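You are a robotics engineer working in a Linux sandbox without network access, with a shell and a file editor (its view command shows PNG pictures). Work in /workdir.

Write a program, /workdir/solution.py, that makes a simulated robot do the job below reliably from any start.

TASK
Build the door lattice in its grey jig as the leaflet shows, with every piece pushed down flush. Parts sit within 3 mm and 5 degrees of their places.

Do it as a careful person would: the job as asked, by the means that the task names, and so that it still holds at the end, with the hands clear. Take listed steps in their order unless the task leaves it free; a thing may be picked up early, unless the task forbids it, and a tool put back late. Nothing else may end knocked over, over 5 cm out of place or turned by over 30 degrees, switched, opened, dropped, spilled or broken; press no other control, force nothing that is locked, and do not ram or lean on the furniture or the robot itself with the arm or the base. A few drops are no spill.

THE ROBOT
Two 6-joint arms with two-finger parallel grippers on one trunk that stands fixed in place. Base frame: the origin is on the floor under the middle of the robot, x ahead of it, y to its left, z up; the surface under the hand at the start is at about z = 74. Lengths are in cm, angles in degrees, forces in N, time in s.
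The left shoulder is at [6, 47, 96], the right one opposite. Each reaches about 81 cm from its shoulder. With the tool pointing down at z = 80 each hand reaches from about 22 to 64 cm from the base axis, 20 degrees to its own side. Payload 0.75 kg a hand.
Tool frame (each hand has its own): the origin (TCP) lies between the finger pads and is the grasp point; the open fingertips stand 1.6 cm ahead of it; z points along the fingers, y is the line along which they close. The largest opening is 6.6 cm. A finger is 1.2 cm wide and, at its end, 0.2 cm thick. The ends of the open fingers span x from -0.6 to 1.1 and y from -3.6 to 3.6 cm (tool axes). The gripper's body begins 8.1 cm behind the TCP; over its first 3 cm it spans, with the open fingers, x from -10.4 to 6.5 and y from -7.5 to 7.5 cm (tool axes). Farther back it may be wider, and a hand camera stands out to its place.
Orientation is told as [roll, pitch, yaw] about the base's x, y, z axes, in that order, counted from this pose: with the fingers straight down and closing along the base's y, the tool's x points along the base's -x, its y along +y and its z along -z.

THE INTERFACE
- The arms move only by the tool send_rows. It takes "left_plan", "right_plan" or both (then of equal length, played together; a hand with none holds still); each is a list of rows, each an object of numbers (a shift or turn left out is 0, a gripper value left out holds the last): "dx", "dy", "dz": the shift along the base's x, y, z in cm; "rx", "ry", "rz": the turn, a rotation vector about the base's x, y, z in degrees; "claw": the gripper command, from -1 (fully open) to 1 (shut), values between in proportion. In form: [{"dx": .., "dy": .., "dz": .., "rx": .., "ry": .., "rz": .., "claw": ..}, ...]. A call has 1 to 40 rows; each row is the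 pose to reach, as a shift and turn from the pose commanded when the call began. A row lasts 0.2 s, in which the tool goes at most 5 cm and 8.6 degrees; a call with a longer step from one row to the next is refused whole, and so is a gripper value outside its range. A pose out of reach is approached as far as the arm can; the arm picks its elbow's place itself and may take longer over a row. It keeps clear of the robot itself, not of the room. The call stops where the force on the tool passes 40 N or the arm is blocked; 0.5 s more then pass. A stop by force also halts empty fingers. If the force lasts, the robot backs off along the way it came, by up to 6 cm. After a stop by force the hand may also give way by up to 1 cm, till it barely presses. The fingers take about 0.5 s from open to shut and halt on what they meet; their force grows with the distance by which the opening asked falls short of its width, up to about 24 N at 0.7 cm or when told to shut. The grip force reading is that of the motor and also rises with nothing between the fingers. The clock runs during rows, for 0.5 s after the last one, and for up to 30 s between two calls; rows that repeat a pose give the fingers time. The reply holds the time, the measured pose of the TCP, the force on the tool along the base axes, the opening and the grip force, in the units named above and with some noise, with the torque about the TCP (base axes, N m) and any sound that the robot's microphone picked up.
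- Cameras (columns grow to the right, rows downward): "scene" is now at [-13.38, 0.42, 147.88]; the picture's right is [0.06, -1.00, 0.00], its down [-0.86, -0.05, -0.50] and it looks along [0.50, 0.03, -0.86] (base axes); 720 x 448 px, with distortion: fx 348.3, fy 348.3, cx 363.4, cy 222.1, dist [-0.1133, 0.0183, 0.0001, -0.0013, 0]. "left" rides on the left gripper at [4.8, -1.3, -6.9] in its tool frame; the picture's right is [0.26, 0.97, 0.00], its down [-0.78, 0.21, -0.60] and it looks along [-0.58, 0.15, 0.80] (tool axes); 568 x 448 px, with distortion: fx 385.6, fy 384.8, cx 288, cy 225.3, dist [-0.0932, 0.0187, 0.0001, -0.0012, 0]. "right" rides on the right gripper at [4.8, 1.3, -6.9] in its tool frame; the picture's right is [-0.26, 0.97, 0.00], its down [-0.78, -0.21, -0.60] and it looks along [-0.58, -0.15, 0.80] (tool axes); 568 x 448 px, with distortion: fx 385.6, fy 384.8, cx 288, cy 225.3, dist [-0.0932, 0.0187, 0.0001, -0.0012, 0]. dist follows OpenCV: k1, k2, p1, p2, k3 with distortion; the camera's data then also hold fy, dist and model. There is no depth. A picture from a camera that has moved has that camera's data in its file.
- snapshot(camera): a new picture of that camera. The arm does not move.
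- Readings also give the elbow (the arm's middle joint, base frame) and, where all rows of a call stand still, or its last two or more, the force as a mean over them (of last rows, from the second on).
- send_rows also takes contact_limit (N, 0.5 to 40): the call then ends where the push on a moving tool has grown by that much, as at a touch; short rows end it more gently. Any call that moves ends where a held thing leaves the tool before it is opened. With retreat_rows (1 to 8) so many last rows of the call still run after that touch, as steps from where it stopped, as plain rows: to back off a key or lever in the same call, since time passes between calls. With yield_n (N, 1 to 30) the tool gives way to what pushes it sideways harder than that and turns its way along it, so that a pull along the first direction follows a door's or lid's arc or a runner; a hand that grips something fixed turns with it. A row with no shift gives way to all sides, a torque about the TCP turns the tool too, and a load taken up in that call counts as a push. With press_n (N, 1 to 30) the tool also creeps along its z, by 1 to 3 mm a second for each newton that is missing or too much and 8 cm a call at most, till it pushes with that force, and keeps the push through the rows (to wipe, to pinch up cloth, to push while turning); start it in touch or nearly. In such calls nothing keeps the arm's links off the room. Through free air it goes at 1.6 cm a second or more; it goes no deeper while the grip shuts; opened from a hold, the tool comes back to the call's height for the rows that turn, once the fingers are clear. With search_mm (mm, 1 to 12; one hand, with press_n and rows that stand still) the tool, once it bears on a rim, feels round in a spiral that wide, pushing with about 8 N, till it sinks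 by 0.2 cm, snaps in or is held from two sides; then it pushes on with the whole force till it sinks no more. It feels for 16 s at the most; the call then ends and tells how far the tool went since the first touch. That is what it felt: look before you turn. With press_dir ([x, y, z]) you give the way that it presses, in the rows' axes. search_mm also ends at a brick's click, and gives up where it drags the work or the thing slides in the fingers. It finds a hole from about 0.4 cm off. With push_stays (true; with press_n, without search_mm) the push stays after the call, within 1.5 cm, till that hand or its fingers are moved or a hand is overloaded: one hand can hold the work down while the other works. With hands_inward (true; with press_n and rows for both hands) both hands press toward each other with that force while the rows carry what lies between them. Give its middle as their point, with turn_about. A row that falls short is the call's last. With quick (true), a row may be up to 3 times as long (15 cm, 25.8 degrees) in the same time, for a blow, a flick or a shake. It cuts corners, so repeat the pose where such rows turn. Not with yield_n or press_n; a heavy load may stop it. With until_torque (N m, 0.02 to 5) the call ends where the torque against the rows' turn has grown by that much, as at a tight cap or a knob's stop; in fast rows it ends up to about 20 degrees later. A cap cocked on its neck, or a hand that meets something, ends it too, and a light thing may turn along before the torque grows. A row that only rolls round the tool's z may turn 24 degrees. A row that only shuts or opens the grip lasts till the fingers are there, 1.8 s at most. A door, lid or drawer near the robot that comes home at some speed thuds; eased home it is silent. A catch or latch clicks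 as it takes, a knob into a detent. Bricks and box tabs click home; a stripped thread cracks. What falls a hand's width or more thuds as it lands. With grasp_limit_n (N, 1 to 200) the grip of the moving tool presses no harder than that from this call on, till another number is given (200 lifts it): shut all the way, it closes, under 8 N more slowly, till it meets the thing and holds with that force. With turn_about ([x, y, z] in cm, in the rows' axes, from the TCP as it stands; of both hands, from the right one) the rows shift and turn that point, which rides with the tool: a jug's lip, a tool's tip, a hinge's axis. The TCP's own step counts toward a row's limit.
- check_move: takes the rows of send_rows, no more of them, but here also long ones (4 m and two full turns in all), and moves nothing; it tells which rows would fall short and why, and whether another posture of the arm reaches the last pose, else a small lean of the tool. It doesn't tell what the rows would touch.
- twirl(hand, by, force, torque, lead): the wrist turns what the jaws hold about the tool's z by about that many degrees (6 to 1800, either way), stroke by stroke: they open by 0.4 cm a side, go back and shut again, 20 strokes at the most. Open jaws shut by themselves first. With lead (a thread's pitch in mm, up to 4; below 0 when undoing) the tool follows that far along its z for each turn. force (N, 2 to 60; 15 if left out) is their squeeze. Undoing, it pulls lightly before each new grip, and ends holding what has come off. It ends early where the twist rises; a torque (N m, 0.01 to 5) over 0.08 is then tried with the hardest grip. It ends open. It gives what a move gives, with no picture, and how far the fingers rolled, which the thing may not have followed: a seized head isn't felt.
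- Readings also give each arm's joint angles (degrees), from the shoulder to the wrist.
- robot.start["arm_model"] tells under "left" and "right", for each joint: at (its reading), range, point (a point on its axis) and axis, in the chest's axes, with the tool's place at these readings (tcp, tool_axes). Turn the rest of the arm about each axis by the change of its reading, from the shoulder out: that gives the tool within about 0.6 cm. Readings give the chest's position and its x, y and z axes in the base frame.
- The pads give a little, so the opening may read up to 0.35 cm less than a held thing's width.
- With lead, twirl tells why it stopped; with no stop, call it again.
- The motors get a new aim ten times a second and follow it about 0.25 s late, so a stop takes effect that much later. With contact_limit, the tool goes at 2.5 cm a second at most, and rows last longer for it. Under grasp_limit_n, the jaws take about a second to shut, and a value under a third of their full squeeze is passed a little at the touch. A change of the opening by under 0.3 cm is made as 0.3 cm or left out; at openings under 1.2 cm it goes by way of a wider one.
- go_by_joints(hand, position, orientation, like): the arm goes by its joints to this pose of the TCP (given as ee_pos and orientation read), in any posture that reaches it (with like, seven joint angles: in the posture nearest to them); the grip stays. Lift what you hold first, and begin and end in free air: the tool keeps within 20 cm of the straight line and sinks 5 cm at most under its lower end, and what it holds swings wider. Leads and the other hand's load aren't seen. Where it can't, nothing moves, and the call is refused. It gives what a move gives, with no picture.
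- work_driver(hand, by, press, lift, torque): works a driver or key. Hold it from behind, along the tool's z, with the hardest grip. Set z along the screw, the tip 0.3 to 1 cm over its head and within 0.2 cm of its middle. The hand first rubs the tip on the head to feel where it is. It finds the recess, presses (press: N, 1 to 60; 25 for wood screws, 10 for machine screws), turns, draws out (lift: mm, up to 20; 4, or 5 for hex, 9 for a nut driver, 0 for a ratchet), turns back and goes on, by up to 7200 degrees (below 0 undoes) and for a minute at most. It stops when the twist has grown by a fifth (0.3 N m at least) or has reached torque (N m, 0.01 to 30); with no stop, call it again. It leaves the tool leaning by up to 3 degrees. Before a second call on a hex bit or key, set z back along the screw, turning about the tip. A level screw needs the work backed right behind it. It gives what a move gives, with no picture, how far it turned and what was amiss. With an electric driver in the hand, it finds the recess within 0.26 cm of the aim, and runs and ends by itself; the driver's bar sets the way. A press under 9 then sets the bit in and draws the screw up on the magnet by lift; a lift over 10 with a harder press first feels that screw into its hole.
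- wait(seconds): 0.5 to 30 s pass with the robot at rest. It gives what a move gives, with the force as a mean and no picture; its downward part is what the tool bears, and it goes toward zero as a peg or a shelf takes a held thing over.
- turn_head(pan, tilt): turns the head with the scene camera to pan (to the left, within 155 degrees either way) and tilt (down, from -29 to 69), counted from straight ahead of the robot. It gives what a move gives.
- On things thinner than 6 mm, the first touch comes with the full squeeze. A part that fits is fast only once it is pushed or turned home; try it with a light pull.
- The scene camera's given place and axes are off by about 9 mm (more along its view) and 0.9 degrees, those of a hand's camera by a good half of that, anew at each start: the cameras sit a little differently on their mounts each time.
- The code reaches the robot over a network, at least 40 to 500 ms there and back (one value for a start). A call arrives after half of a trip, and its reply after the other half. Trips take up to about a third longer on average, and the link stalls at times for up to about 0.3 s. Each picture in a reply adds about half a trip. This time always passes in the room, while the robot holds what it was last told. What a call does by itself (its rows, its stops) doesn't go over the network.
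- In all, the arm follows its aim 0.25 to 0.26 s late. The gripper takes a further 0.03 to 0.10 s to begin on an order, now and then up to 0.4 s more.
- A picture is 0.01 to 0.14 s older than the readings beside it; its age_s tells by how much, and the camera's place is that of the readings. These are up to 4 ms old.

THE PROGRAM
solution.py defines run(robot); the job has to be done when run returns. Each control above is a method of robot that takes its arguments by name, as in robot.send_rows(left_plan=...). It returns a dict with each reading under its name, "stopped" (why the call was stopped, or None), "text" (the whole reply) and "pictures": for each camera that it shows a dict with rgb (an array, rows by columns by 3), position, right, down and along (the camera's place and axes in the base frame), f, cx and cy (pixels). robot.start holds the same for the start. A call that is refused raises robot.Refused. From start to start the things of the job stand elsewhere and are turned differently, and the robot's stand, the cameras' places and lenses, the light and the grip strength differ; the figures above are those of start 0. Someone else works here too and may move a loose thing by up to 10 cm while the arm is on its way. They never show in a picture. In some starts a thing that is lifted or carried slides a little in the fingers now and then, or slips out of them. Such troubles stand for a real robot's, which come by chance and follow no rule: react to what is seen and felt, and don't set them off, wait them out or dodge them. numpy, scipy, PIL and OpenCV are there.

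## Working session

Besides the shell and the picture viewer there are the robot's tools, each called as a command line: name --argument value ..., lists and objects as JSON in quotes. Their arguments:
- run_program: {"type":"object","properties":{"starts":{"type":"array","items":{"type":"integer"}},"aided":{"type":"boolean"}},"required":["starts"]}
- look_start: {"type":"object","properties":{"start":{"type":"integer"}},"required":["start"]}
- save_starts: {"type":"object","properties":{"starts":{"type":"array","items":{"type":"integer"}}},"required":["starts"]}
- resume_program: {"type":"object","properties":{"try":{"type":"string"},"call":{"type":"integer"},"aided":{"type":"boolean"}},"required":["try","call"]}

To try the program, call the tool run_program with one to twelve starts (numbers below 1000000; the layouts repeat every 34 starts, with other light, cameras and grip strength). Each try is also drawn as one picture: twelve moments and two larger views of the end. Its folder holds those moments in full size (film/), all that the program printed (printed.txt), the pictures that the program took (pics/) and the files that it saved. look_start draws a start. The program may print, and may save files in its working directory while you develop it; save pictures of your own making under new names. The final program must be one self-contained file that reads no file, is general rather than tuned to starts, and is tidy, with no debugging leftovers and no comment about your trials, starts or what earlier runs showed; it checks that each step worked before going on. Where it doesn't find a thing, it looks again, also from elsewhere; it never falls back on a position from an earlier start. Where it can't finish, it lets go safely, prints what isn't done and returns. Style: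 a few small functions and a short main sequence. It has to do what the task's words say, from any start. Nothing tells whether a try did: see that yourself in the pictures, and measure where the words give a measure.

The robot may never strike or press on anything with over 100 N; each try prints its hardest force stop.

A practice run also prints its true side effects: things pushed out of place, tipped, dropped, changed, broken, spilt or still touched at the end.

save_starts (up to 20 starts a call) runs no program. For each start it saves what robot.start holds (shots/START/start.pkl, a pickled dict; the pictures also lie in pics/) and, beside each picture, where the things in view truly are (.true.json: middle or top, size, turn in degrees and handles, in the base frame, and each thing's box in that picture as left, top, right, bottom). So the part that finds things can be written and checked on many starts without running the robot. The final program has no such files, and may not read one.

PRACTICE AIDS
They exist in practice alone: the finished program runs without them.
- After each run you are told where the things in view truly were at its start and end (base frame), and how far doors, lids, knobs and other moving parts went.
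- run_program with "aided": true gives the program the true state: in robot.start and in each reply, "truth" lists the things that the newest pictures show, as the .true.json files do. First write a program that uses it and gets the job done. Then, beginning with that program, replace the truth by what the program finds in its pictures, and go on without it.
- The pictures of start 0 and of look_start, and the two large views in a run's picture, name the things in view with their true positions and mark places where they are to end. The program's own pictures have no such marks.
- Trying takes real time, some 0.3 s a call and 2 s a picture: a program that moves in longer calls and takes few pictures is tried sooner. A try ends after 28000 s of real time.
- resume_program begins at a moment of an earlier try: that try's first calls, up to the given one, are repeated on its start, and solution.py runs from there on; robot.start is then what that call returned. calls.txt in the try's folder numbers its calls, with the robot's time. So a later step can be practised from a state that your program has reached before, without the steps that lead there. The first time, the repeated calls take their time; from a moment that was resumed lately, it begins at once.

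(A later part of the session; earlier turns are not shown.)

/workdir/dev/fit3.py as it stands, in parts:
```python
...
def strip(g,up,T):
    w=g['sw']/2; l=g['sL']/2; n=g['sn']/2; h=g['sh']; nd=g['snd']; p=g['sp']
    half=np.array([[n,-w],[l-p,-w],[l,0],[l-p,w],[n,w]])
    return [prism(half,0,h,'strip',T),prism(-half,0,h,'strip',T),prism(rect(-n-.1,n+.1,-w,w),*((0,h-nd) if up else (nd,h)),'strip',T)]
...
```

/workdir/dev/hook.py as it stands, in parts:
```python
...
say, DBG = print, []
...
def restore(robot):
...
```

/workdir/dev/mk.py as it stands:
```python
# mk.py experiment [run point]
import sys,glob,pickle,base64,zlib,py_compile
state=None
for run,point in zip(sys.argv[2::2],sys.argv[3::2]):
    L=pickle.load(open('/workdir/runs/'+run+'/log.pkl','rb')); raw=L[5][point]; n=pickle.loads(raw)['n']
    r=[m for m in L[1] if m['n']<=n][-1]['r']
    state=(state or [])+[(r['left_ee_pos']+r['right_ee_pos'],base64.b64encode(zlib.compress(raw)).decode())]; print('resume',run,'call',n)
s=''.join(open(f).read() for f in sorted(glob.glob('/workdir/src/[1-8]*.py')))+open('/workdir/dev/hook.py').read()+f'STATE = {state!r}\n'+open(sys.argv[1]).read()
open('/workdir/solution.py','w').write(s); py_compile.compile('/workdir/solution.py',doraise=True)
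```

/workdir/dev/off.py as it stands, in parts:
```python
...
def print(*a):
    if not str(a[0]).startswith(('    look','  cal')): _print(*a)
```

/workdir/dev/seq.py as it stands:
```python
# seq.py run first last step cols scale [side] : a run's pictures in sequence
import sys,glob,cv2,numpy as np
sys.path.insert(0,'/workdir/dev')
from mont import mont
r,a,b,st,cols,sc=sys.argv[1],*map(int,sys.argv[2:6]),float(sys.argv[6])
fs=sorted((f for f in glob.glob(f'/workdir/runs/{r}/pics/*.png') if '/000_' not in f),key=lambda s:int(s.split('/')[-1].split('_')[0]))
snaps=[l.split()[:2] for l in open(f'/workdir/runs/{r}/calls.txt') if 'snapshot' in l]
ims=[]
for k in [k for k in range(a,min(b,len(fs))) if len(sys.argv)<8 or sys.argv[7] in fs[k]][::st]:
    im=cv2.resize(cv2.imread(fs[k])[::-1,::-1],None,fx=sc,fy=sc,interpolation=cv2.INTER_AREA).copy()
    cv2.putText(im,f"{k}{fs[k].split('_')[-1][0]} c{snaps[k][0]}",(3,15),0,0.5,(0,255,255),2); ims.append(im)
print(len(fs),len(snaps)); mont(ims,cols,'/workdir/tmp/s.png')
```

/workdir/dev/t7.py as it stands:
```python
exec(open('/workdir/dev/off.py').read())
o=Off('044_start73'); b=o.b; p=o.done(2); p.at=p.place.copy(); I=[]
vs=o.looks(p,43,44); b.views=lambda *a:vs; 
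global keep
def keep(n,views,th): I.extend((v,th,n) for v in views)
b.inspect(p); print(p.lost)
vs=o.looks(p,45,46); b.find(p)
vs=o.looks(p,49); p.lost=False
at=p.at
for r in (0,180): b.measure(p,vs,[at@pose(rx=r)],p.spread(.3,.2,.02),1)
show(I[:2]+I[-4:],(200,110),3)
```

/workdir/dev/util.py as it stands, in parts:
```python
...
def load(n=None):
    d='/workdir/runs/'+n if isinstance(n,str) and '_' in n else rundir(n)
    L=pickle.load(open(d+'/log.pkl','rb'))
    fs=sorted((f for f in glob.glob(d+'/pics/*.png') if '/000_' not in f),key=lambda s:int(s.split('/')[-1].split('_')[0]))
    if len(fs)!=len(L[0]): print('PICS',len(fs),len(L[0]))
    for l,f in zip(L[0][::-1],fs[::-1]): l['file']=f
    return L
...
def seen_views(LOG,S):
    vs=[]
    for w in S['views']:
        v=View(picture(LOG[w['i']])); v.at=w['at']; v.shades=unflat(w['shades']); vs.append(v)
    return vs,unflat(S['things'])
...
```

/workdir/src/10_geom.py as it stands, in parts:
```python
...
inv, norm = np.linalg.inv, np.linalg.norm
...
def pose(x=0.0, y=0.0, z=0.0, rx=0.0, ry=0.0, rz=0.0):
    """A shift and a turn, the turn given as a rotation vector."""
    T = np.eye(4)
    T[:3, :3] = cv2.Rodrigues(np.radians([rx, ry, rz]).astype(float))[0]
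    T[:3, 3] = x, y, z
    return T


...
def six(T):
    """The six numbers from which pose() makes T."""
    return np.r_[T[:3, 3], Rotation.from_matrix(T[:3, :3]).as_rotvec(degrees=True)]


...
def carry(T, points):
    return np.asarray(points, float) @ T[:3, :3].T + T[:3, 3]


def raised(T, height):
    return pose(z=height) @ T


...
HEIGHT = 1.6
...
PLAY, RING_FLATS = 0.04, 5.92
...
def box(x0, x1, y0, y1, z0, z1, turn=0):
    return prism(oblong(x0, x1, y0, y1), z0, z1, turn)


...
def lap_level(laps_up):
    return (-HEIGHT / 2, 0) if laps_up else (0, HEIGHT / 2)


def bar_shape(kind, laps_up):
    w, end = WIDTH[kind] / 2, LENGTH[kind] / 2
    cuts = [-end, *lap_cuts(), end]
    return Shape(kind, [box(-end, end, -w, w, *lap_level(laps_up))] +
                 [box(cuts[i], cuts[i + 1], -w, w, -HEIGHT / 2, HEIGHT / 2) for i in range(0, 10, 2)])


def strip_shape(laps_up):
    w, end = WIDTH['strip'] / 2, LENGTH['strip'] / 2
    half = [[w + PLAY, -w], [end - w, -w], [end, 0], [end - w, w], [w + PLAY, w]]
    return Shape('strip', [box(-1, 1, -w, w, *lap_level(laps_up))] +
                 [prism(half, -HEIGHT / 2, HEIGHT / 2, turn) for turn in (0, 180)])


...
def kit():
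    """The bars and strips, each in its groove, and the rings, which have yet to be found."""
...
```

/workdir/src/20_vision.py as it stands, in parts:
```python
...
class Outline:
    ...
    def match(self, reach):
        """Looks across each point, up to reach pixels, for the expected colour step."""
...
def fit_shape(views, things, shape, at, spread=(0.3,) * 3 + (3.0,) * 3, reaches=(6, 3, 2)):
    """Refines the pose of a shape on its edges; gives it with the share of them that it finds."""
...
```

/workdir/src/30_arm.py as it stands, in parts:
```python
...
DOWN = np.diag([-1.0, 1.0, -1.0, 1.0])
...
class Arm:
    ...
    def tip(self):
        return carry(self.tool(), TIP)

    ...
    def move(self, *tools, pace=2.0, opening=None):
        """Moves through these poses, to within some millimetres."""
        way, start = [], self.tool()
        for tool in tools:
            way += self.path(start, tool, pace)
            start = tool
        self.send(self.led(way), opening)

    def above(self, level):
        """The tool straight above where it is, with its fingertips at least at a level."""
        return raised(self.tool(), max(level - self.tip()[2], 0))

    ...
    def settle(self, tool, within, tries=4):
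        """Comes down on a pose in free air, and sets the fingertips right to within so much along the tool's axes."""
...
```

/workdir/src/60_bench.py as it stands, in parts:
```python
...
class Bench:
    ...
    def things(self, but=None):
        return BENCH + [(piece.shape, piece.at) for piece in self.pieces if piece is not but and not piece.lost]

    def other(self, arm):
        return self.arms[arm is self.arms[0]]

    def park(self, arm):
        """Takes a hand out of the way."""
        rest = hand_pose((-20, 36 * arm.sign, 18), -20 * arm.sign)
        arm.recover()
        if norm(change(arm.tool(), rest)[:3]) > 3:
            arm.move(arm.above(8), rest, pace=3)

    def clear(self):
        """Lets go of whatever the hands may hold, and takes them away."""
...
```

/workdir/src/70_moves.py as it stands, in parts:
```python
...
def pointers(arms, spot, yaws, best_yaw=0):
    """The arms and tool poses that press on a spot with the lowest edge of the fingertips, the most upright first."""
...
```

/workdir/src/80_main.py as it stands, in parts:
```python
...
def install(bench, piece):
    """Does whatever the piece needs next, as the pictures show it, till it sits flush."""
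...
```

View /workdir/tmp/s.png

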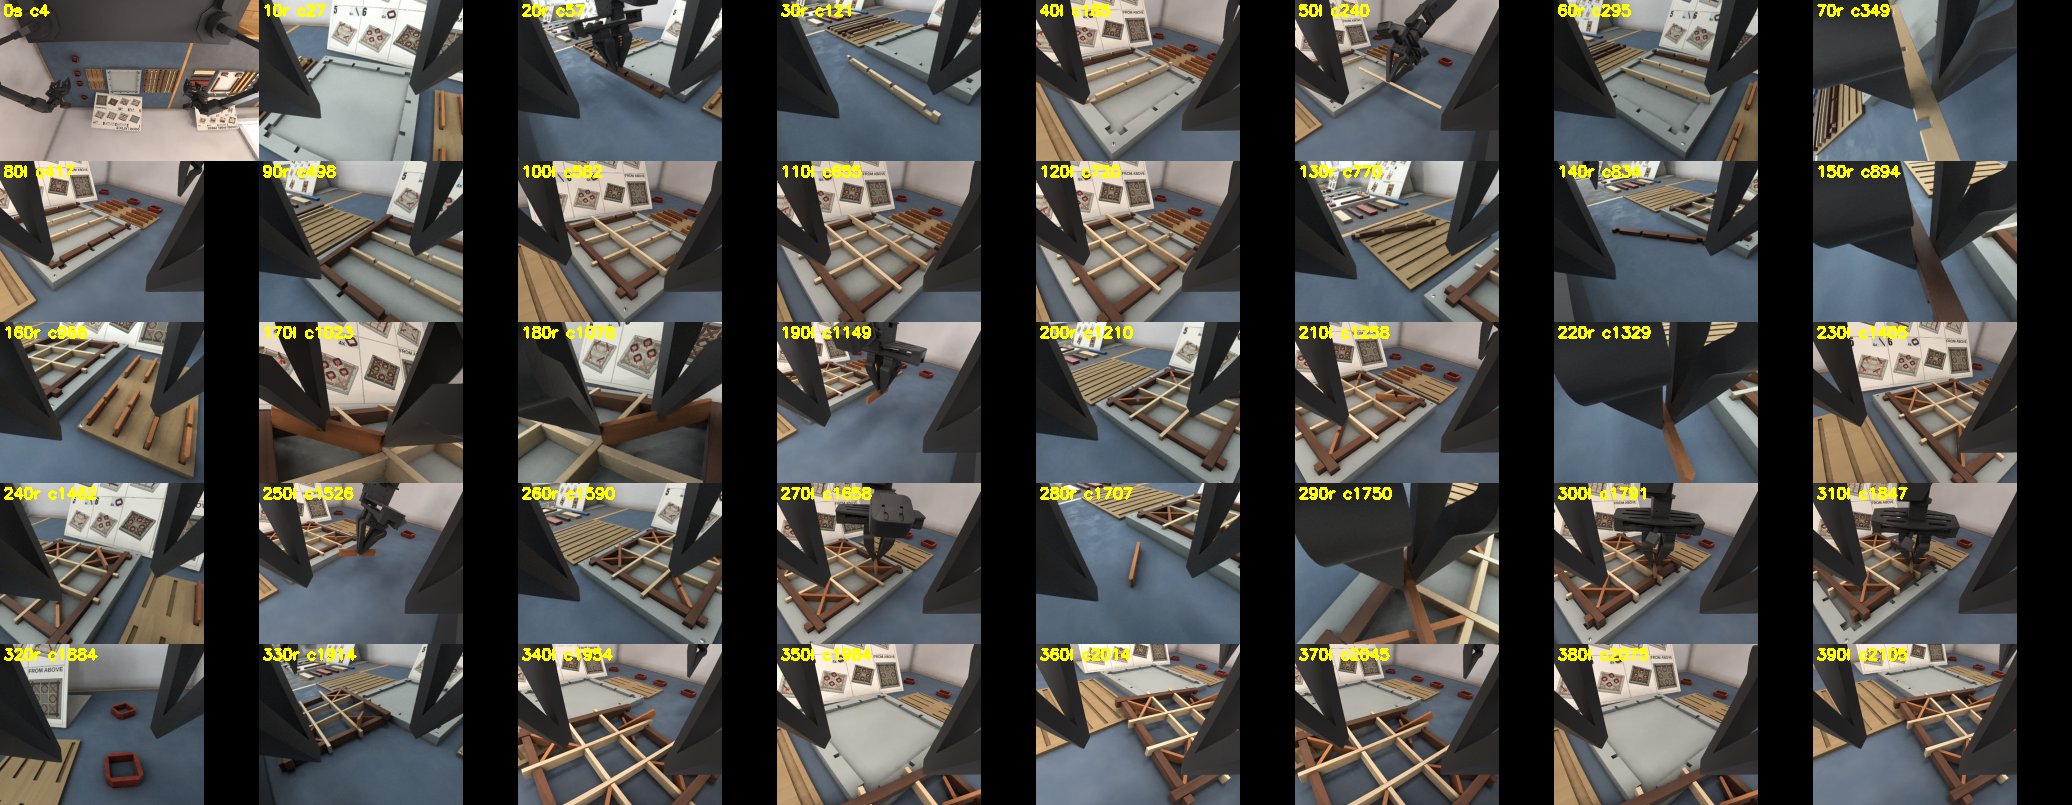

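```bash
cd /workdir && python3 dev/seq.py 044_start83 286 316 1 6 0.6
```

```text
533 533
```

View /workdir/tmp/s.png

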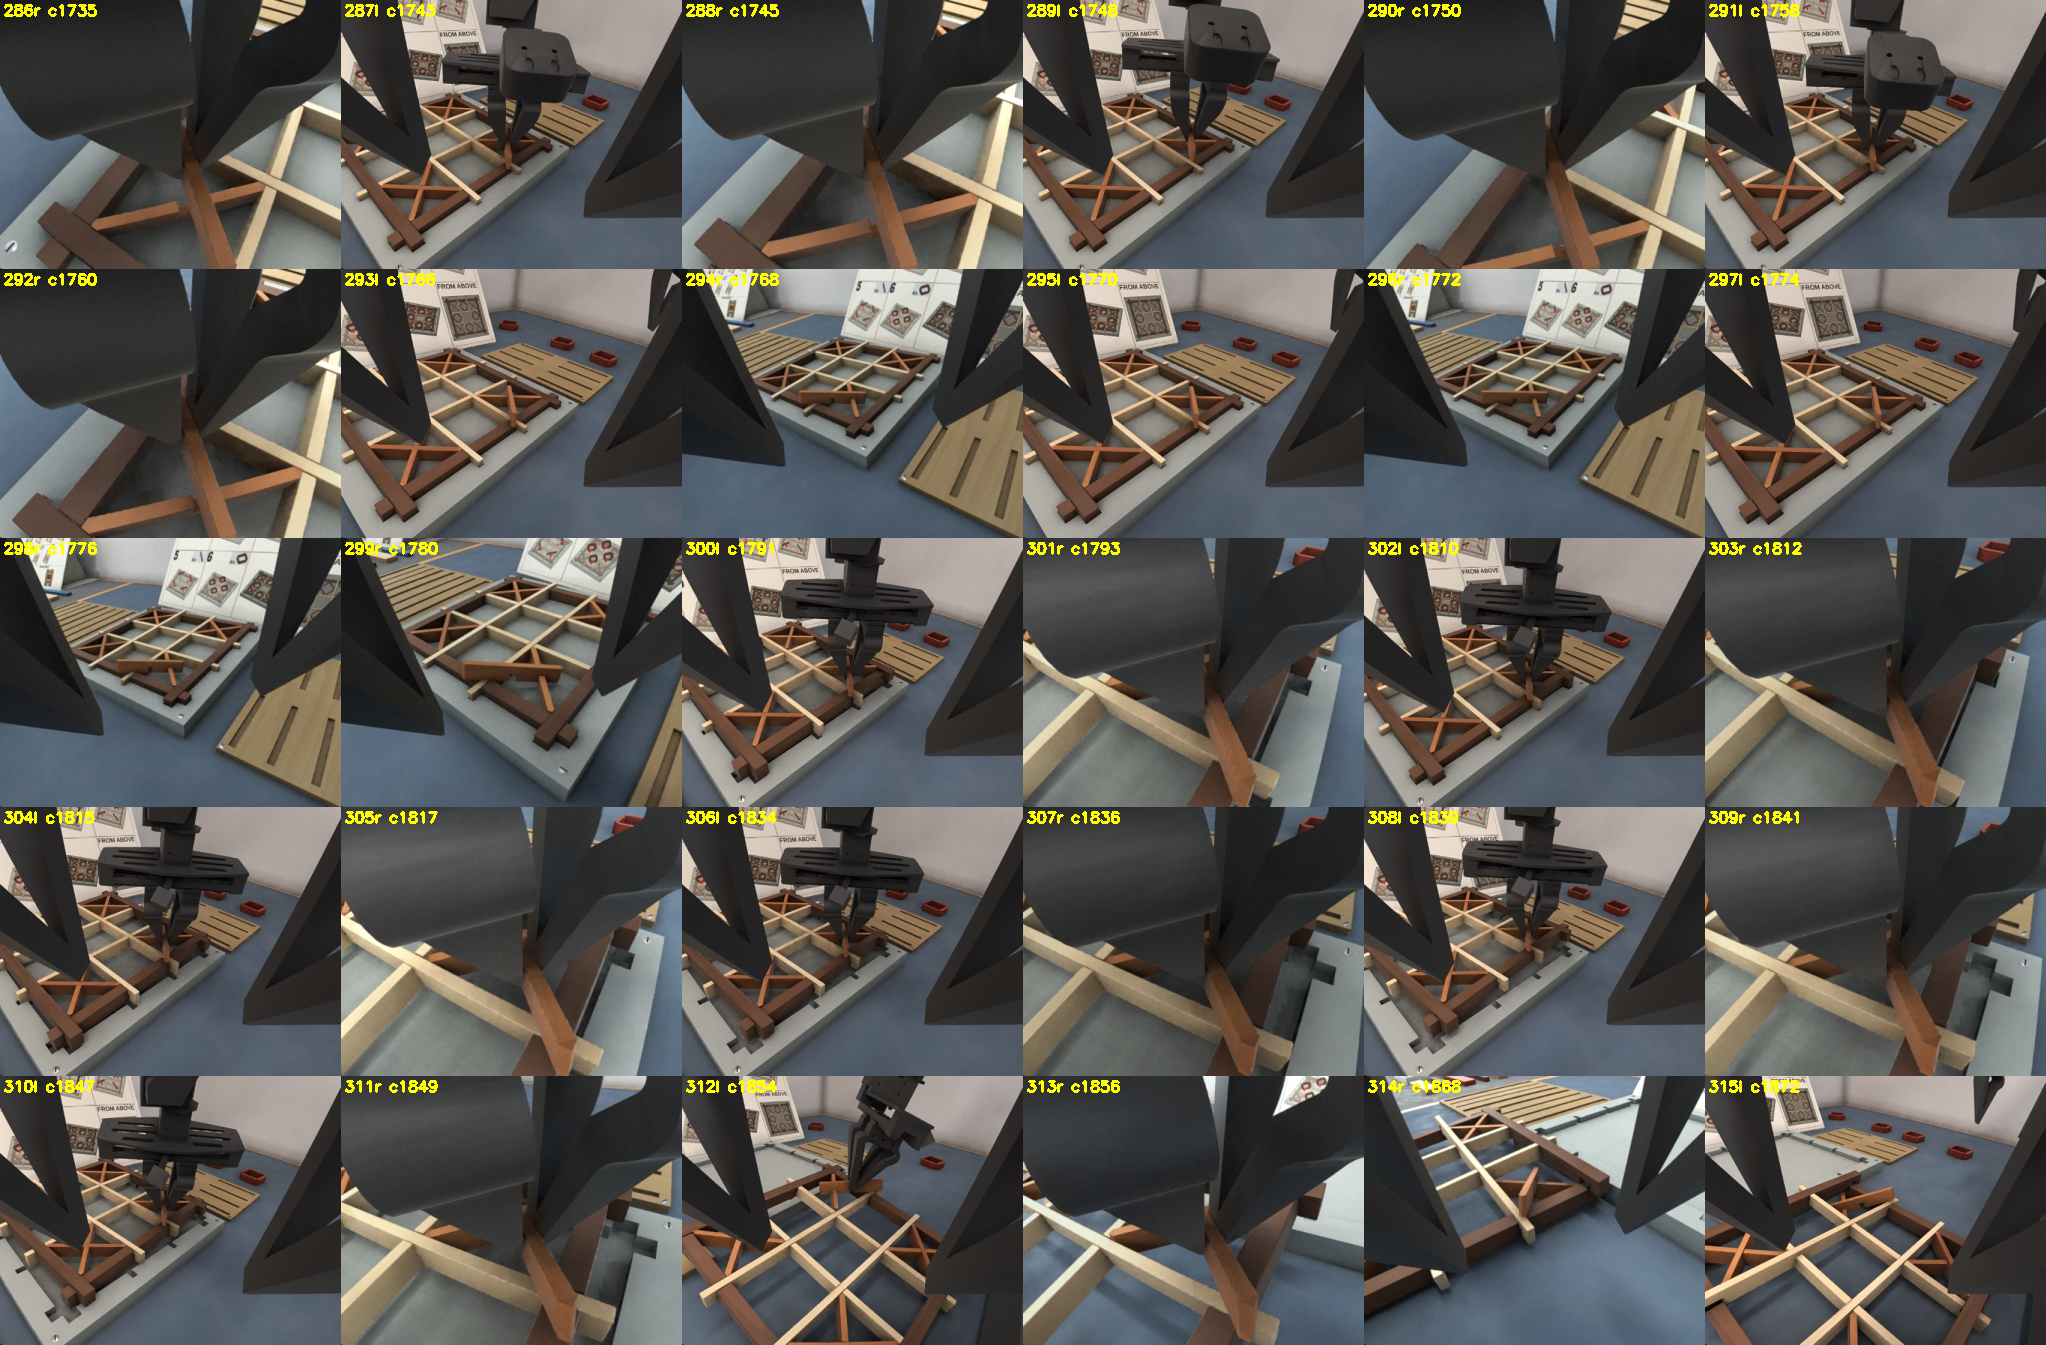

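```bash
cd /workdir && cat > dev/k8.py <<'E'
# per piece: legs / seat attempts / pushes
import re,glob,sys,collections
names=[f'bar {i}' for i in range(1,9)]+[f'strip {i}' for i in range(1,9)]+[f'ring {i}' for i in range(1,5)]
print(' '*8,' '.join(f'{n[0]+n[-1]:6}' for n in names))
for f in sorted(glob.glob('/workdir/runs/0*/dbg.txt')):
    r=f.split('/')[-2]
    if int(r[:3]) not in map(int,sys.argv[1:]): continue
    C=collections.defaultdict(lambda:[0,0,0]); cur=None; lastgo=False
    for l in open(f):
        m=re.match(r'((bar|strip|ring) \d) (left|right)',l)
        if m: cur=m[1]; C[cur][0]+=1
        if l.startswith('    sight'): lastgo=False
        if l.startswith('      go') and not lastgo and 'up=-0.15 ->' not in l: C[cur][1]+=1; lastgo=True
        m=re.match(r'   push ((bar|strip|ring) \d)',l)
        if m: C[m[1]][2]+=1
    print(f'{r.replace("start",""):8}',' '.join(f"{'.'.join(map(str,C[n])):6}" for n in names))
E
python3 dev/k8.py 37 41
```

```text
         b1     b2     b3     b4     b5     b6     b7     b8     s1     s2     s3     s4     s5     s6     s7     s8     r1     r2     r3     r4    
037_10   2.1.0  2.1.0  2.1.0  1.1.0  2.2.9  1.1.1  9.6.2  0.0.0  0.0.0  0.0.0  0.0.0  0.0.0  0.0.0  0.0.0  0.0.0  0.0.0  0.0.0  0.0.0  0.0.0  0.0.0 
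037_11   2.1.0  2.1.0  2.1.0  1.1.0  1.1.4  1.1.1  3.1.1  2.1.1  2.1.2  1.1.1  2.1.3  1.2.1  10.0.0 1.1.1  10.14.0 2.5.2  1.1.0  2.1.0  1.1.0  1.1.0 
037_12   2.1.0  2.1.0  2.1.0  1.1.0  1.1.4  1.1.1  2.1.1  2.1.1  1.1.3  1.1.1  2.1.3  4.1.1  2.1.1  1.1.1  1.1.1  1.0.2  2.1.0  1.1.0  1.1.0  1.1.0 
037_13   2.1.0  2.1.0  3.1.0  1.1.0  1.1.5  1.1.1  2.1.3  2.1.1  1.0.0  3.1.2  2.1.3  1.1.1  3.0.0  1.1.1  4.2.1  9.23.0 1.1.0  1.1.0  1.1.0  2.1.0 
037_14   3.1.0  2.1.0  5.1.0  1.1.0  1.1.4  1.1.1  2.1.1  2.1.1  1.1.1  9.0.0  2.1.1  2.1.1  8.1.3  1.1.1  9.0.0  10.11.0 2.1.0  3.2.0  9.12.0 0.0.0 
037_15   4.1.0  2.1.0  2.1.0  1.1.0  1.1.4  1.1.1  2.1.1  2.1.1  4.3.4  9.0.0  2.1.1  1.1.1  2.1.3  1.0.0  1.1.1  1.1.1  1.1.0  1.1.0  1.3.1  2.1.0 
037_8    2.1.0  4.1.0  2.1.0  1.1.0  1.1.4  1.1.1  2.1.1  2.1.1  1.1.3  2.1.3  2.1.2  9.0.0  2.1.3  1.1.1  2.4.1  3.1.1  1.1.0  1.1.0  1.1.0  2.1.0 
037_9    2.1.0  2.1.0  2.1.0  1.1.0  1.1.4  1.1.1  2.1.1  3.1.2  2.1.1  1.1.1  3.1.1  1.1.1  2.1.1  1.1.3  1.1.4  4.1.2  1.1.0  2.1.0  1.1.0  1.1.0 
041_36   3.1.0  2.1.0  1.1.0  1.1.0  1.1.4  1.1.1  2.1.1  2.1.1  1.1.1  1.1.1  2.1.3  1.1.1  2.1.5  1.1.1  1.1.1  1.1.1  1.1.0  1.1.0  1.1.0  1.1.1 
041_38   2.1.0  2.1.0  1.1.0  1.1.0  1.1.8  1.1.1  2.1.1  2.1.1  1.1.3  1.1.2  2.1.1  1.1.1  3.1.1  1.1.1  1.1.1  1.1.1  1.1.0  1.1.0  1.1.0  1.1.0 
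041_40   2.1.0  2.1.0  1.1.0  1.1.0  1.1.4  1.1.1  2.1.2  2.1.1  2.1.1  1.2.1  2.1.2  1.1.2  7.1.1  1.1.4  1.1.1  1.1.1  1.1.0  1.1.0  1.1.0  1.1.0 
041_41   2.1.0  2.1.0  1.1.0  1.1.0  1.1.6  1.1.1  2.1.1  2.1.1  1.1.2  1.1.5  2.1.1  1.1.2  2.1.1  1.1.1  1.1.1  1.1.1  1.1.0  1.1.0  1.1.1  2.1.0 
041_50   3.2.0  2.1.0  1.1.0  2.2.0  1.1.11 1.1.1  2.1.1  2.1.1  1.1.1  1.1.3  2.1.2  1.1.1  2.1.2  1.1.1  1.1.1  1.1.1  1.1.0  1.1.1  1.1.0  1.1.0 
041_51   2.1.0  2.1.0  2.1.0  1.1.0  1.1.6  1.1.1  2.1.1  2.1.1  1.1.2  1.3.1  2.1.1  1.1.1  2.1.1  1.1.1  1.1.1  2.2.2  1.1.0  1.1.0  1.1.0  1.1.0 
041_52   2.1.0  2.1.0  1.1.0  1.1.0  3.3.4  1.1.1  2.1.1  2.1.1  1.1.1  1.1.1  2.1.1  1.1.2  2.1.1  1.1.1  1.1.3  2.2.1  1.1.0  1.1.0  1.1.0  2.1.0 
041_53   2.1.0  2.1.0  1.1.0  1.1.0  1.1.12 1.1.1  2.1.1  3.1.1  1.1.2  1.1.3  2.1.1  1.1.1  2.1.1  1.1.1  1.1.1  1.1.1  1.1.0  1.1.2  1.1.0  1.1.0 
```

```bash
cd /workdir && cp -r src src_044 && python3 - <<'E'
s=open('src/10_geom.py').read()
s=s.replace("""[box(cuts[i], cuts[i + 1], -w, w, -HEIGHT / 2, HEIGHT / 2) for i in range(0, 10, 2)])""","""[box(cuts[i], cuts[i + 1], -w, w, *lap_level(not laps_up)) for i in range(0, 10, 2)])""")
s=s.replace("""[box(-1, 1, -w, w, *lap_level(laps_up))] +""","""[box(-w - PLAY, w + PLAY, -w, w, *lap_level(laps_up))] +""")
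open('src/10_geom.py','w').write(s)
E
cat > dev/t10.py <<'E'
# re-score logged fits with the present shapes: right and flipped
exec(open('/workdir/dev/util.py').read())
import collections
out=collections.defaultdict(list); P={p.name:p for p in kit()}
for run in sys.argv[2:]:
    L=load(run); T=[l for l in open(f'/workdir/runs/{run}/dbg.txt') if l.startswith(('    measure','    sight','    thread'))]
    for k,S in enumerate(L[4]):
        if S['name'].startswith('ring') or k%int(sys.argv[1]): continue
        vs,th=seen_views(L[0],S); sh,at=th[-1]; new=P[S['name']].shape; old=float(T[k].split()[3])
        r=[fit_shape(vs,th[:-1],s,a,(.2,.2,.05,1,1,1),(2,2)) for s,a in ((sh,at),(new,at),(sh,at@pose(rx=180)),(new,at@pose(rx=180)))]
        row=[old]+[x[1] for x in r]+[norm((r[1][0]-r[0][0])[:3,3])]
        out[T[k].split()[0],P[S['name']].kind,len(vs)].append(row)
        if T[k].startswith('    measure') and (row[2]<0.8 or row[2]-row[4]<0.06): print(run,k,S['name'],len(vs),np.array(row),six(at)[:3])
for k,v in sorted(out.items()): v=np.array(v); print(k,len(v),'mean',v.mean(0),'min',v.min(0)[:3],'min margin old/new',(v[:,1]-v[:,3]).min().round(2),(v[:,2]-v[:,4]).min().round(2),'maxshift',v.max(0)[5].round(2))
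E
(time python3 dev/t10.py 1 041_start50 041_start36) > tmp/o1.txt 2>&1 & python3 dev/t7.py; wait; cat tmp/o1.txt
```

```text
    measure bar 3 0.78 [-0.18  0.03  0.44  2.43  2.25  0.14] [-3.33 -0.18  0.34  0.14  3.67 90.11]
False
    measure bar 3 0.77 [ 0.    0.01  1.24  2.81  2.23 -0.02] [-3.34 -0.17  0.34  0.45  3.95 90.13]
    measure bar 3 0.79 [-0.   -0.01  0.    0.03  0.01  0.01] [-3.34 -0.18  0.34  0.47  3.99 90.14]
    measure bar 3 0.68 [-0.02  0.   -0.    0.03 -0.01  0.01] [  -3.34   -0.2     0.35 -126.75 -127.09    5.62]
041_start50 26 bar 5 2 [0.85 0.85 0.79 0.58 0.61 0.  ] [-0.08 10.22  1.02]
041_start50 39 bar 6 2 [1.   1.   0.99 0.94 0.94 0.  ] [ 0.    3.31 -0.1 ]
041_start50 45 bar 7 2 [0.99 0.99 0.99 0.95 0.94 0.01] [-0.   -3.32 -0.09]
041_start50 52 strip 1 1 [0.94 0.93 0.94 0.9  0.9  0.  ] [ -7.7  -17.59  -1.  ]
041_start50 55 strip 1 2 [0.96 0.96 0.97 0.93 0.92 0.  ] [6.59 6.58 1.21]
041_start50 57 strip 2 1 [0.96 0.98 0.98 0.92 0.94 0.  ] [ -7.7 -21.2  -1. ]
041_start50 61 strip 2 2 [0.99 0.99 1.   0.96 0.95 0.  ] [ 6.54 -6.57  1.28]
041_start50 63 strip 2 2 [0.94 0.94 0.96 0.94 0.94 0.  ] [ 6.61 -6.59  0.14]
041_start50 65 strip 3 1 [0.92 0.99 0.96 0.95 0.94 0.01] [ -7.69 -24.79  -1.  ]
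041_start50 67 strip 3 1 [1.   0.99 0.99 0.95 0.94 0.  ] [-19.92   0.23  -1.3 ]
041_start50 70 strip 3 2 [0.98 0.98 0.99 0.93 0.94 0.  ] [-6.57  6.65  1.24]
041_start50 71 strip 3 2 [0.99 0.96 0.99 0.94 0.94 0.  ] [-6.58  6.63  0.43]
041_start50 72 strip 3 2 [1.   0.99 0.99 0.93 0.93 0.  ] [-6.59  6.61 -0.1 ]
041_start50 76 strip 4 2 [0.96 0.97 0.97 0.94 0.92 0.  ] [-6.6  -6.66  1.22]
041_start50 84 strip 5 2 [0.98 0.97 0.97 0.93 0.93 0.  ] [6.66 6.58 0.04]
041_start50 86 strip 6 1 [0.94 0.96 0.96 0.9  0.9  0.  ] [  4.32 -21.2   -1.  ]
041_start50 89 strip 6 2 [0.94 0.95 0.94 0.9  0.91 0.  ] [ 6.6  -6.63  1.2 ]
041_start50 90 strip 6 2 [0.99 0.97 0.98 0.96 0.96 0.  ] [ 6.65 -6.56 -0.09]
041_start50 94 strip 7 2 [0.98 0.98 0.97 0.94 0.94 0.  ] [-6.53  6.59  1.06]
041_start50 95 strip 7 2 [1.   1.   0.99 0.97 0.96 0.  ] [-6.57  6.59 -0.02]
041_start50 100 strip 8 2 [0.99 0.99 0.99 0.94 0.94 0.  ] [-6.64 -6.61 -0.09]
041_start50 126 bar 1 2 [0.99 0.99 0.99 1.   1.   0.  ] [10.21  0.01 -0.13]
041_start50 127 bar 2 2 [1.   1.   0.99 0.99 0.99 0.01] [ 3.28 -0.   -0.08]
041_start50 128 bar 3 2 [1.   1.   1.   0.99 0.98 0.  ] [-3.29  0.   -0.08]
041_start50 129 bar 4 2 [0.97 0.97 0.97 0.96 0.95 0.  ] [-10.25  -0.    -0.05]
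041_start50 131 bar 6 2 [0.99 0.99 0.99 0.94 0.94 0.  ] [-0.01  3.3  -0.07]
041_start50 132 bar 7 2 [1.   1.   1.   0.96 0.95 0.  ] [-0.   -3.3  -0.08]
041_start50 134 strip 1 2 [0.98 0.95 0.96 0.99 1.   0.  ] [ 6.6   6.6  -0.08]
041_start50 135 strip 2 2 [1. 1. 1. 1. 1. 0.] [ 6.61 -6.61 -0.07]
041_start50 136 strip 3 2 [0.98 0.94 0.95 0.98 0.95 0.  ] [-6.59  6.61 -0.08]
041_start50 137 strip 4 2 [1. 1. 1. 1. 1. 0.] [-6.59 -6.61 -0.11]
041_start50 140 strip 7 2 [0.97 0.97 0.97 0.94 0.94 0.  ] [-6.6   6.6  -0.02]
041_start36 3 bar 1 2 [0.48 0.47 0.4  0.38 0.41 0.01] [-16.7    0.96  -0.61]
041_start36 29 bar 6 2 [0.99 0.99 0.99 0.94 0.94 0.  ] [ 0.01  3.32 -0.08]
041_start36 35 bar 7 2 [1.   0.99 0.99 0.96 0.96 0.01] [-0.01 -3.31 -0.07]
041_start36 45 strip 1 2 [0.99 0.99 0.99 0.94 0.93 0.  ] [6.61 6.61 1.16]
041_start36 47 strip 2 1 [0.94 0.97 0.98 0.93 0.93 0.  ] [ -7.7 -21.2  -1. ]
041_start36 51 strip 2 2 [1.   1.   0.99 0.96 0.96 0.  ] [ 6.61 -6.62  1.07]
041_start36 52 strip 2 2 [1.   1.   1.   0.94 0.94 0.01] [ 6.58 -6.63 -0.05]
041_start36 55 strip 3 1 [0.99 1.   1.   0.95 0.95 0.  ] [-20.11  -0.15  -1.3 ]
041_start36 59 strip 3 2 [0.99 0.99 0.98 0.95 0.93 0.  ] [-6.54  6.61  0.36]
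041_start36 62 strip 4 1 [0.93 0.92 0.93 0.9  0.89 0.  ] [ -7.71 -28.37  -1.  ]
041_start36 72 strip 5 2 [0.99 0.99 0.99 0.94 0.94 0.  ] [6.58 6.67 1.21]
041_start36 73 strip 5 2 [0.99 1.   1.   0.95 0.94 0.  ] [6.58 6.66 1.17]
041_start36 74 strip 5 2 [1.   1.   1.   0.95 0.95 0.  ] [6.59 6.62 0.47]
041_start36 75 strip 5 2 [0.98 0.98 0.98 0.94 0.94 0.  ] [6.64 6.62 0.15]
041_start36 76 strip 5 2 [0.99 0.99 0.99 0.93 0.93 0.  ] [ 6.61  6.62 -0.02]
041_start36 81 strip 6 2 [0.95 0.95 0.95 0.9  0.9  0.  ] [ 6.59 -6.61  1.21]
041_start36 86 strip 7 2 [0.98 0.96 0.97 0.92 0.92 0.  ] [-6.53  6.59  1.15]
041_start36 87 strip 7 2 [1.   0.99 0.97 0.9  0.92 0.  ] [-6.58  6.59 -0.09]
041_start36 91 strip 8 2 [0.92 0.91 0.89 0.84 0.83 0.  ] [-6.56 -6.62  1.29]
041_start36 118 bar 1 2 [0.99 0.99 0.99 0.99 0.99 0.  ] [10.2  -0.   -0.11]
041_start36 119 bar 2 2 [1.   1.   1.   1.   1.   0.01] [ 3.29  0.   -0.07]
041_start36 120 bar 3 2 [1.   1.   1.   1.   1.   0.01] [-3.28 -0.   -0.07]
041_start36 121 bar 4 2 [0.98 0.98 0.98 0.98 0.98 0.  ] [-10.21   0.01  -0.07]
041_start36 123 bar 6 2 [1.   1.   1.   0.96 0.96 0.  ] [ 0.    3.29 -0.06]
041_start36 124 bar 7 2 [1.   1.   1.   0.96 0.97 0.  ] [ 0.01 -3.32 -0.06]
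041_start36 126 strip 1 2 [1. 1. 1. 1. 1. 0.] [ 6.59  6.61 -0.11]
041_start36 127 strip 2 2 [1.   0.98 0.98 0.99 0.98 0.  ] [ 6.57 -6.64 -0.08]
041_start36 128 strip 3 2 [0.99 0.99 0.99 1.   0.99 0.  ] [-6.59  6.6  -0.08]
041_start36 129 strip 4 2 [1.   0.99 1.   1.   1.   0.  ] [-6.57 -6.64 -0.12]
041_start36 130 strip 5 2 [0.98 0.98 0.8  0.8  0.8  0.  ] [ 6.59  6.59 -0.16]
041_start36 132 strip 7 2 [0.97 0.97 0.94 0.92 0.91 0.  ] [-6.61  6.6  -0.07]
('measure', 'dark', 1) 15 mean [0.96 0.96 0.95 0.82 0.77 0.01] min [0.88 0.88 0.84] min margin old/new 0.03 0.15 maxshift 0.01
('measure', 'dark', 2) 36 mean [0.93 0.93 0.9  0.77 0.77 0.  ] min [0.48 0.47 0.4 ] min margin old/new -0.01 -0.01 maxshift 0.02
('measure', 'light', 1) 12 mean [0.97 0.97 0.96 0.86 0.81 0.01] min [0.93 0.93 0.9 ] min margin old/new 0.08 0.1 maxshift 0.02
('measure', 'light', 2) 20 mean [0.98 0.98 0.97 0.91 0.9  0.  ] min [0.89 0.89 0.82] min margin old/new 0.0 0.0 maxshift 0.01
('measure', 'strip', 1) 20 mean [0.93 0.96 0.95 0.89 0.89 0.  ] min [0.75 0.87 0.86] min margin old/new 0.02 0.02 maxshift 0.01
('measure', 'strip', 2) 58 mean [0.98 0.98 0.98 0.93 0.93 0.  ] min [0.92 0.91 0.8 ] min margin old/new -0.04 -0.04 maxshift 0.01
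('sight', 'dark', 2) 15 mean [0.79 0.83 0.82 0.74 0.68 0.02] min [0.62 0.74 0.71] min margin old/new -0.03 -0.01 maxshift 0.07
('sight', 'light', 2) 12 mean [0.83 0.82 0.83 0.75 0.7  0.02] min [0.71 0.72 0.7 ] min margin old/new -0.04 0.01 maxshift 0.05
('sight', 'strip', 2) 36 mean [0.73 0.73 0.72 0.7  0.69 0.  ] min [0.5  0.5  0.49] min margin old/new -0.02 -0.0 maxshift 0.01
('thread', 'strip', 1) 2 mean [0.97 0.98 0.97 0.91 0.9  0.  ] min [0.97 0.97 0.97] min margin old/new 0.07 0.07 maxshift 0.0

real	0m53.611s
user	0m52.122s
sys	0m0.307s
```

```bash
cd /workdir && cat > dev/e17.py <<'E'
def line_up(bench):
    for bar in bench.pieces[:4]:
        arm, tool = pointers(bench.arms, (bar.place[0, 3], -12.7, 0.3), (0, 15, 30))[0]
        print('   nudge', arm.side, six(tool @ DOWN)[3:])
        bench.park(bench.other(arm))
        arm.move(arm.above(2), raised(tool, 2), opening=0)
        arm.settle(tool, 0.12)
        arm.move(pose(y=1.1) @ tool, pace=0.15)
        print('      nudged', arm.tip())
        arm.move(tool, raised(tool, 2), pace=0.3)
def offsets(b, n=4):
    views = b.views(b.pieces[0], np.array([0, 3., 0]), 30); out = []
    for p in b.pieces[:n]:
        at, share = fit_shape(views, b.things(p), p.shape, p.place, (0.3, 0.3, 0.01, 0.01, 0.01, 1), (3, 2, 2))
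        e = carry(at, p.ends) - carry(p.place, p.ends)
        out.append(f'y{e[0,1]:+.2f} x{e[0,0]:+.2f}/{e[1,0]:+.2f} s{share:.2f}')
    say('offsets', ' | '.join(out))
def story(k):
    say(' '.join(l.split()[-1] if l.startswith('      go') else 'P' if l.startswith('   push') else 'M%.2f/r%.0f' % tuple(np.array(l.split('[')[2].strip(' ]').split(), float)[2:4] + (0.1, 0)) if l.startswith('    measure') else '\n' + l for l in DBG[k:] if l.startswith(('      go', '   push', '    measure', 'bar', '   STOP'))))
def main(robot):
    b = restore(robot)
    offsets(b); line_up(b); offsets(b); say(*[l for l in DBG if 'nudge' in l])
    k = len(DBG); install(b, b.pieces[4]); story(k); offsets(b); b.clear()
E
python3 dev/mk.py dev/e17.py 041_start50 'bar 4 done' 041_start41 'bar 4 done' 041_start52 'bar 4 done' 041_start53 'bar 4 done'
```

```text
resume 041_start50 call 297
resume 041_start41 call 221
resume 041_start52 call 215
resume 041_start53 call 211
```

resume_program --try "041_start50" --call 297

```text
start 50: the program ran to its end; ended at 920 s after 175 calls; force stops 1, the hardest at 40 N; side effects: none; picture: runs/045_start50/film.png
truly, at the start (base frame, cm): 
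truly, at the end (base frame, cm): 
offsets y+0.04 x-0.09/-0.09 s0.95 | y+0.02 x+0.03/-0.03 s1.00 | y-0.05 x-0.02/-0.02 s1.00 | y-0.04 x-0.05/-0.02 s0.96
offsets y+0.04 x-0.06/-0.10 s0.94 | y+0.02 x+0.02/-0.01 s1.00 | y+0.03 x-0.04/+0.01 s0.99 | y+0.04 x-0.04/+0.01 s0.96
   nudge right [  7.85 -29.31  29.31]       nudged [ 10.82 -11.8    0.63]    nudge right [ 1.31 -9.94 14.96]       nudged [  3.85 -11.87   0.32]    nudge right [0. 0. 0.]       nudged [ -3.28 -11.94   0.36]    nudge right [0. 0. 0.]       nudged [-10.24 -11.96   0.3 ]

bar 5 left (0, 0, 0, 180, 20) [ 0.  10.2 -0.1] 2.2 M-0.91/r0 2.04 2.05 1.63 1.18 1.22 1.17 1.21 1.17 1.27 1.15 1.18 1.16 1.21 1.16 1.24 1.19 1.16 1.31 1.15 1.24 M1.10/r1 P M0.94/r-8 P M0.71/r-2 P M0.42/r-2 P M0.29/r-2 P M0.10/r-1
offsets y+0.02 x-0.05/-0.01 s0.96 | y-0.01 x+0.00/-0.01 s0.99 | y+0.00 x-0.03/-0.04 s0.99 | y+0.02 x+0.00/+0.00 s0.95
```

resume_program --try "041_start41" --call 221

```text
start 41: the program ran to its end; ended at 754 s after 150 calls; force stops 0; side effects: none; picture: runs/046_start41/film.png
truly, at the start (base frame, cm): 
truly, at the end (base frame, cm): 
offsets y+0.04 x-0.05/-0.06 s0.99 | y-0.03 x+0.01/-0.01 s0.99 | y+0.05 x+0.02/-0.04 s0.99 | y-0.03 x+0.02/+0.02 s0.98
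offsets y+0.05 x-0.07/-0.11 s0.97 | y+0.03 x+0.02/-0.04 s0.99 | y+0.03 x-0.00/+0.01 s1.00 | y+0.04 x+0.02/+0.02 s0.98
   nudge right [  7.85 -29.31  29.31]       nudged [ 10.85 -11.86   0.66]    nudge right [  1.96 -14.91  14.91]       nudged [  3.85 -11.84   0.53]    nudge right [0. 0. 0.]       nudged [ -3.28 -11.97   0.28]    nudge right [0. 0. 0.]       nudged [-10.04 -11.87   0.38]

bar 5 left (0, 0, 0, 180, 20) [ 0.  10.2 -0.1] 2.0 M-0.91/r0 1.57 1.39 1.36 1.36 1.34 1.34 1.33 1.32 1.33 1.27 1.29 1.25 1.25 1.26 1.22 1.22 1.21 1.23 M1.17/r0 P M0.71/r1 P M0.85/r0 P M0.87/r3 P M0.13/r3
offsets y+0.01 x-0.04/-0.03 s1.00 | y-0.00 x-0.01/+0.00 s1.00 | y+0.00 x-0.00/-0.01 s1.00 | y+0.02 x-0.05/-0.02 s0.97
```

resume_program --try "041_start52" --call 215

```text
start 52: the program ran to its end; ended at 804 s after 158 calls; force stops 0; side effects: none; picture: runs/047_start52/film.png
truly, at the start (base frame, cm): 
truly, at the end (base frame, cm): 
offsets y+0.02 x-0.00/-0.05 s0.99 | y+0.01 x+0.01/-0.04 s1.00 | y+0.04 x-0.04/-0.05 s1.00 | y-0.05 x+0.02/+0.02 s0.98
offsets y+0.03 x-0.01/-0.10 s0.99 | y+0.02 x+0.00/-0.02 s0.99 | y+0.03 x-0.03/+0.00 s0.99 | y+0.04 x+0.03/+0.02 s0.98
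   nudge right [  4.58 -34.8   14.53]       nudged [ 10.79 -11.97   0.68]    nudge right [  1.96 -14.91  14.91]       nudged [  3.93 -11.93   0.48]    nudge right [0. 0. 0.]       nudged [ -3.2  -12.01   0.45]    nudge right [0. 0. 0.]       nudged [-10.04 -11.97   0.43]

bar 5 left (0, 0, 0, 180, 20) [ 0.  10.2 -0.1] 2.1 M-0.90/r0 1.4 1.26 1.26 1.26 1.25 1.26 1.27 1.25 1.26 1.22 1.24 1.23 1.22 1.22 1.21 1.19 1.18 1.34 M1.14/r1 P M0.72/r0 P M0.47/r0 P M0.63/r1 P M0.07/r1
offsets y+0.03 x-0.04/-0.07 s0.99 | y+0.01 x-0.01/+0.01 s1.00 | y+0.00 x-0.00/-0.01 s1.00 | y+0.02 x-0.04/-0.04 s0.97
```

resume_program --try "041_start53" --call 211

```text
start 53: the program ran to its end; ended at 740 s after 160 calls; force stops 0; side effects: none; picture: runs/048_start53/film.png
truly, at the start (base frame, cm): 
truly, at the end (base frame, cm): 
offsets y+0.03 x+0.01/-0.00 s0.97 | y+0.03 x+0.01/-0.03 s1.00 | y+0.02 x-0.01/-0.01 s1.00 | y-0.06 x+0.03/+0.02 s0.96
offsets y+0.04 x-0.01/-0.05 s0.97 | y+0.03 x-0.00/-0.01 s1.00 | y+0.04 x-0.01/+0.01 s1.00 | y+0.05 x+0.03/+0.02 s0.95
   nudge right [  7.85 -29.31  29.31]       nudged [ 10.88 -11.78   0.5 ]    nudge right [  1.96 -14.91  14.91]       nudged [  3.98 -11.85   0.3 ]    nudge right [0. 0. 0.]       nudged [ -3.09 -11.91   0.42]    nudge right [0. 0. 0.]       nudged [-10.08 -11.94   0.32]

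bar 5 left (0, 0, 0, 0, 20) [ 0.  10.2 -0.1] 2.1 M-0.91/r0 1.14 1.15 1.15 1.14 1.14 1.13 1.14 1.12 1.11 1.08 1.06 1.05 1.06 1.05 1.05 1.04 1.04 M1.02/r1 P M0.58/r-2 P M0.65/r-0 P M0.63/r0 P M0.12/r1
offsets y+0.01 x-0.03/-0.04 s0.99 | y+0.01 x+0.01/+0.02 s1.00 | y+0.01 x-0.01/-0.04 s0.99 | y+0.03 x+0.01/-0.00 s0.87
```

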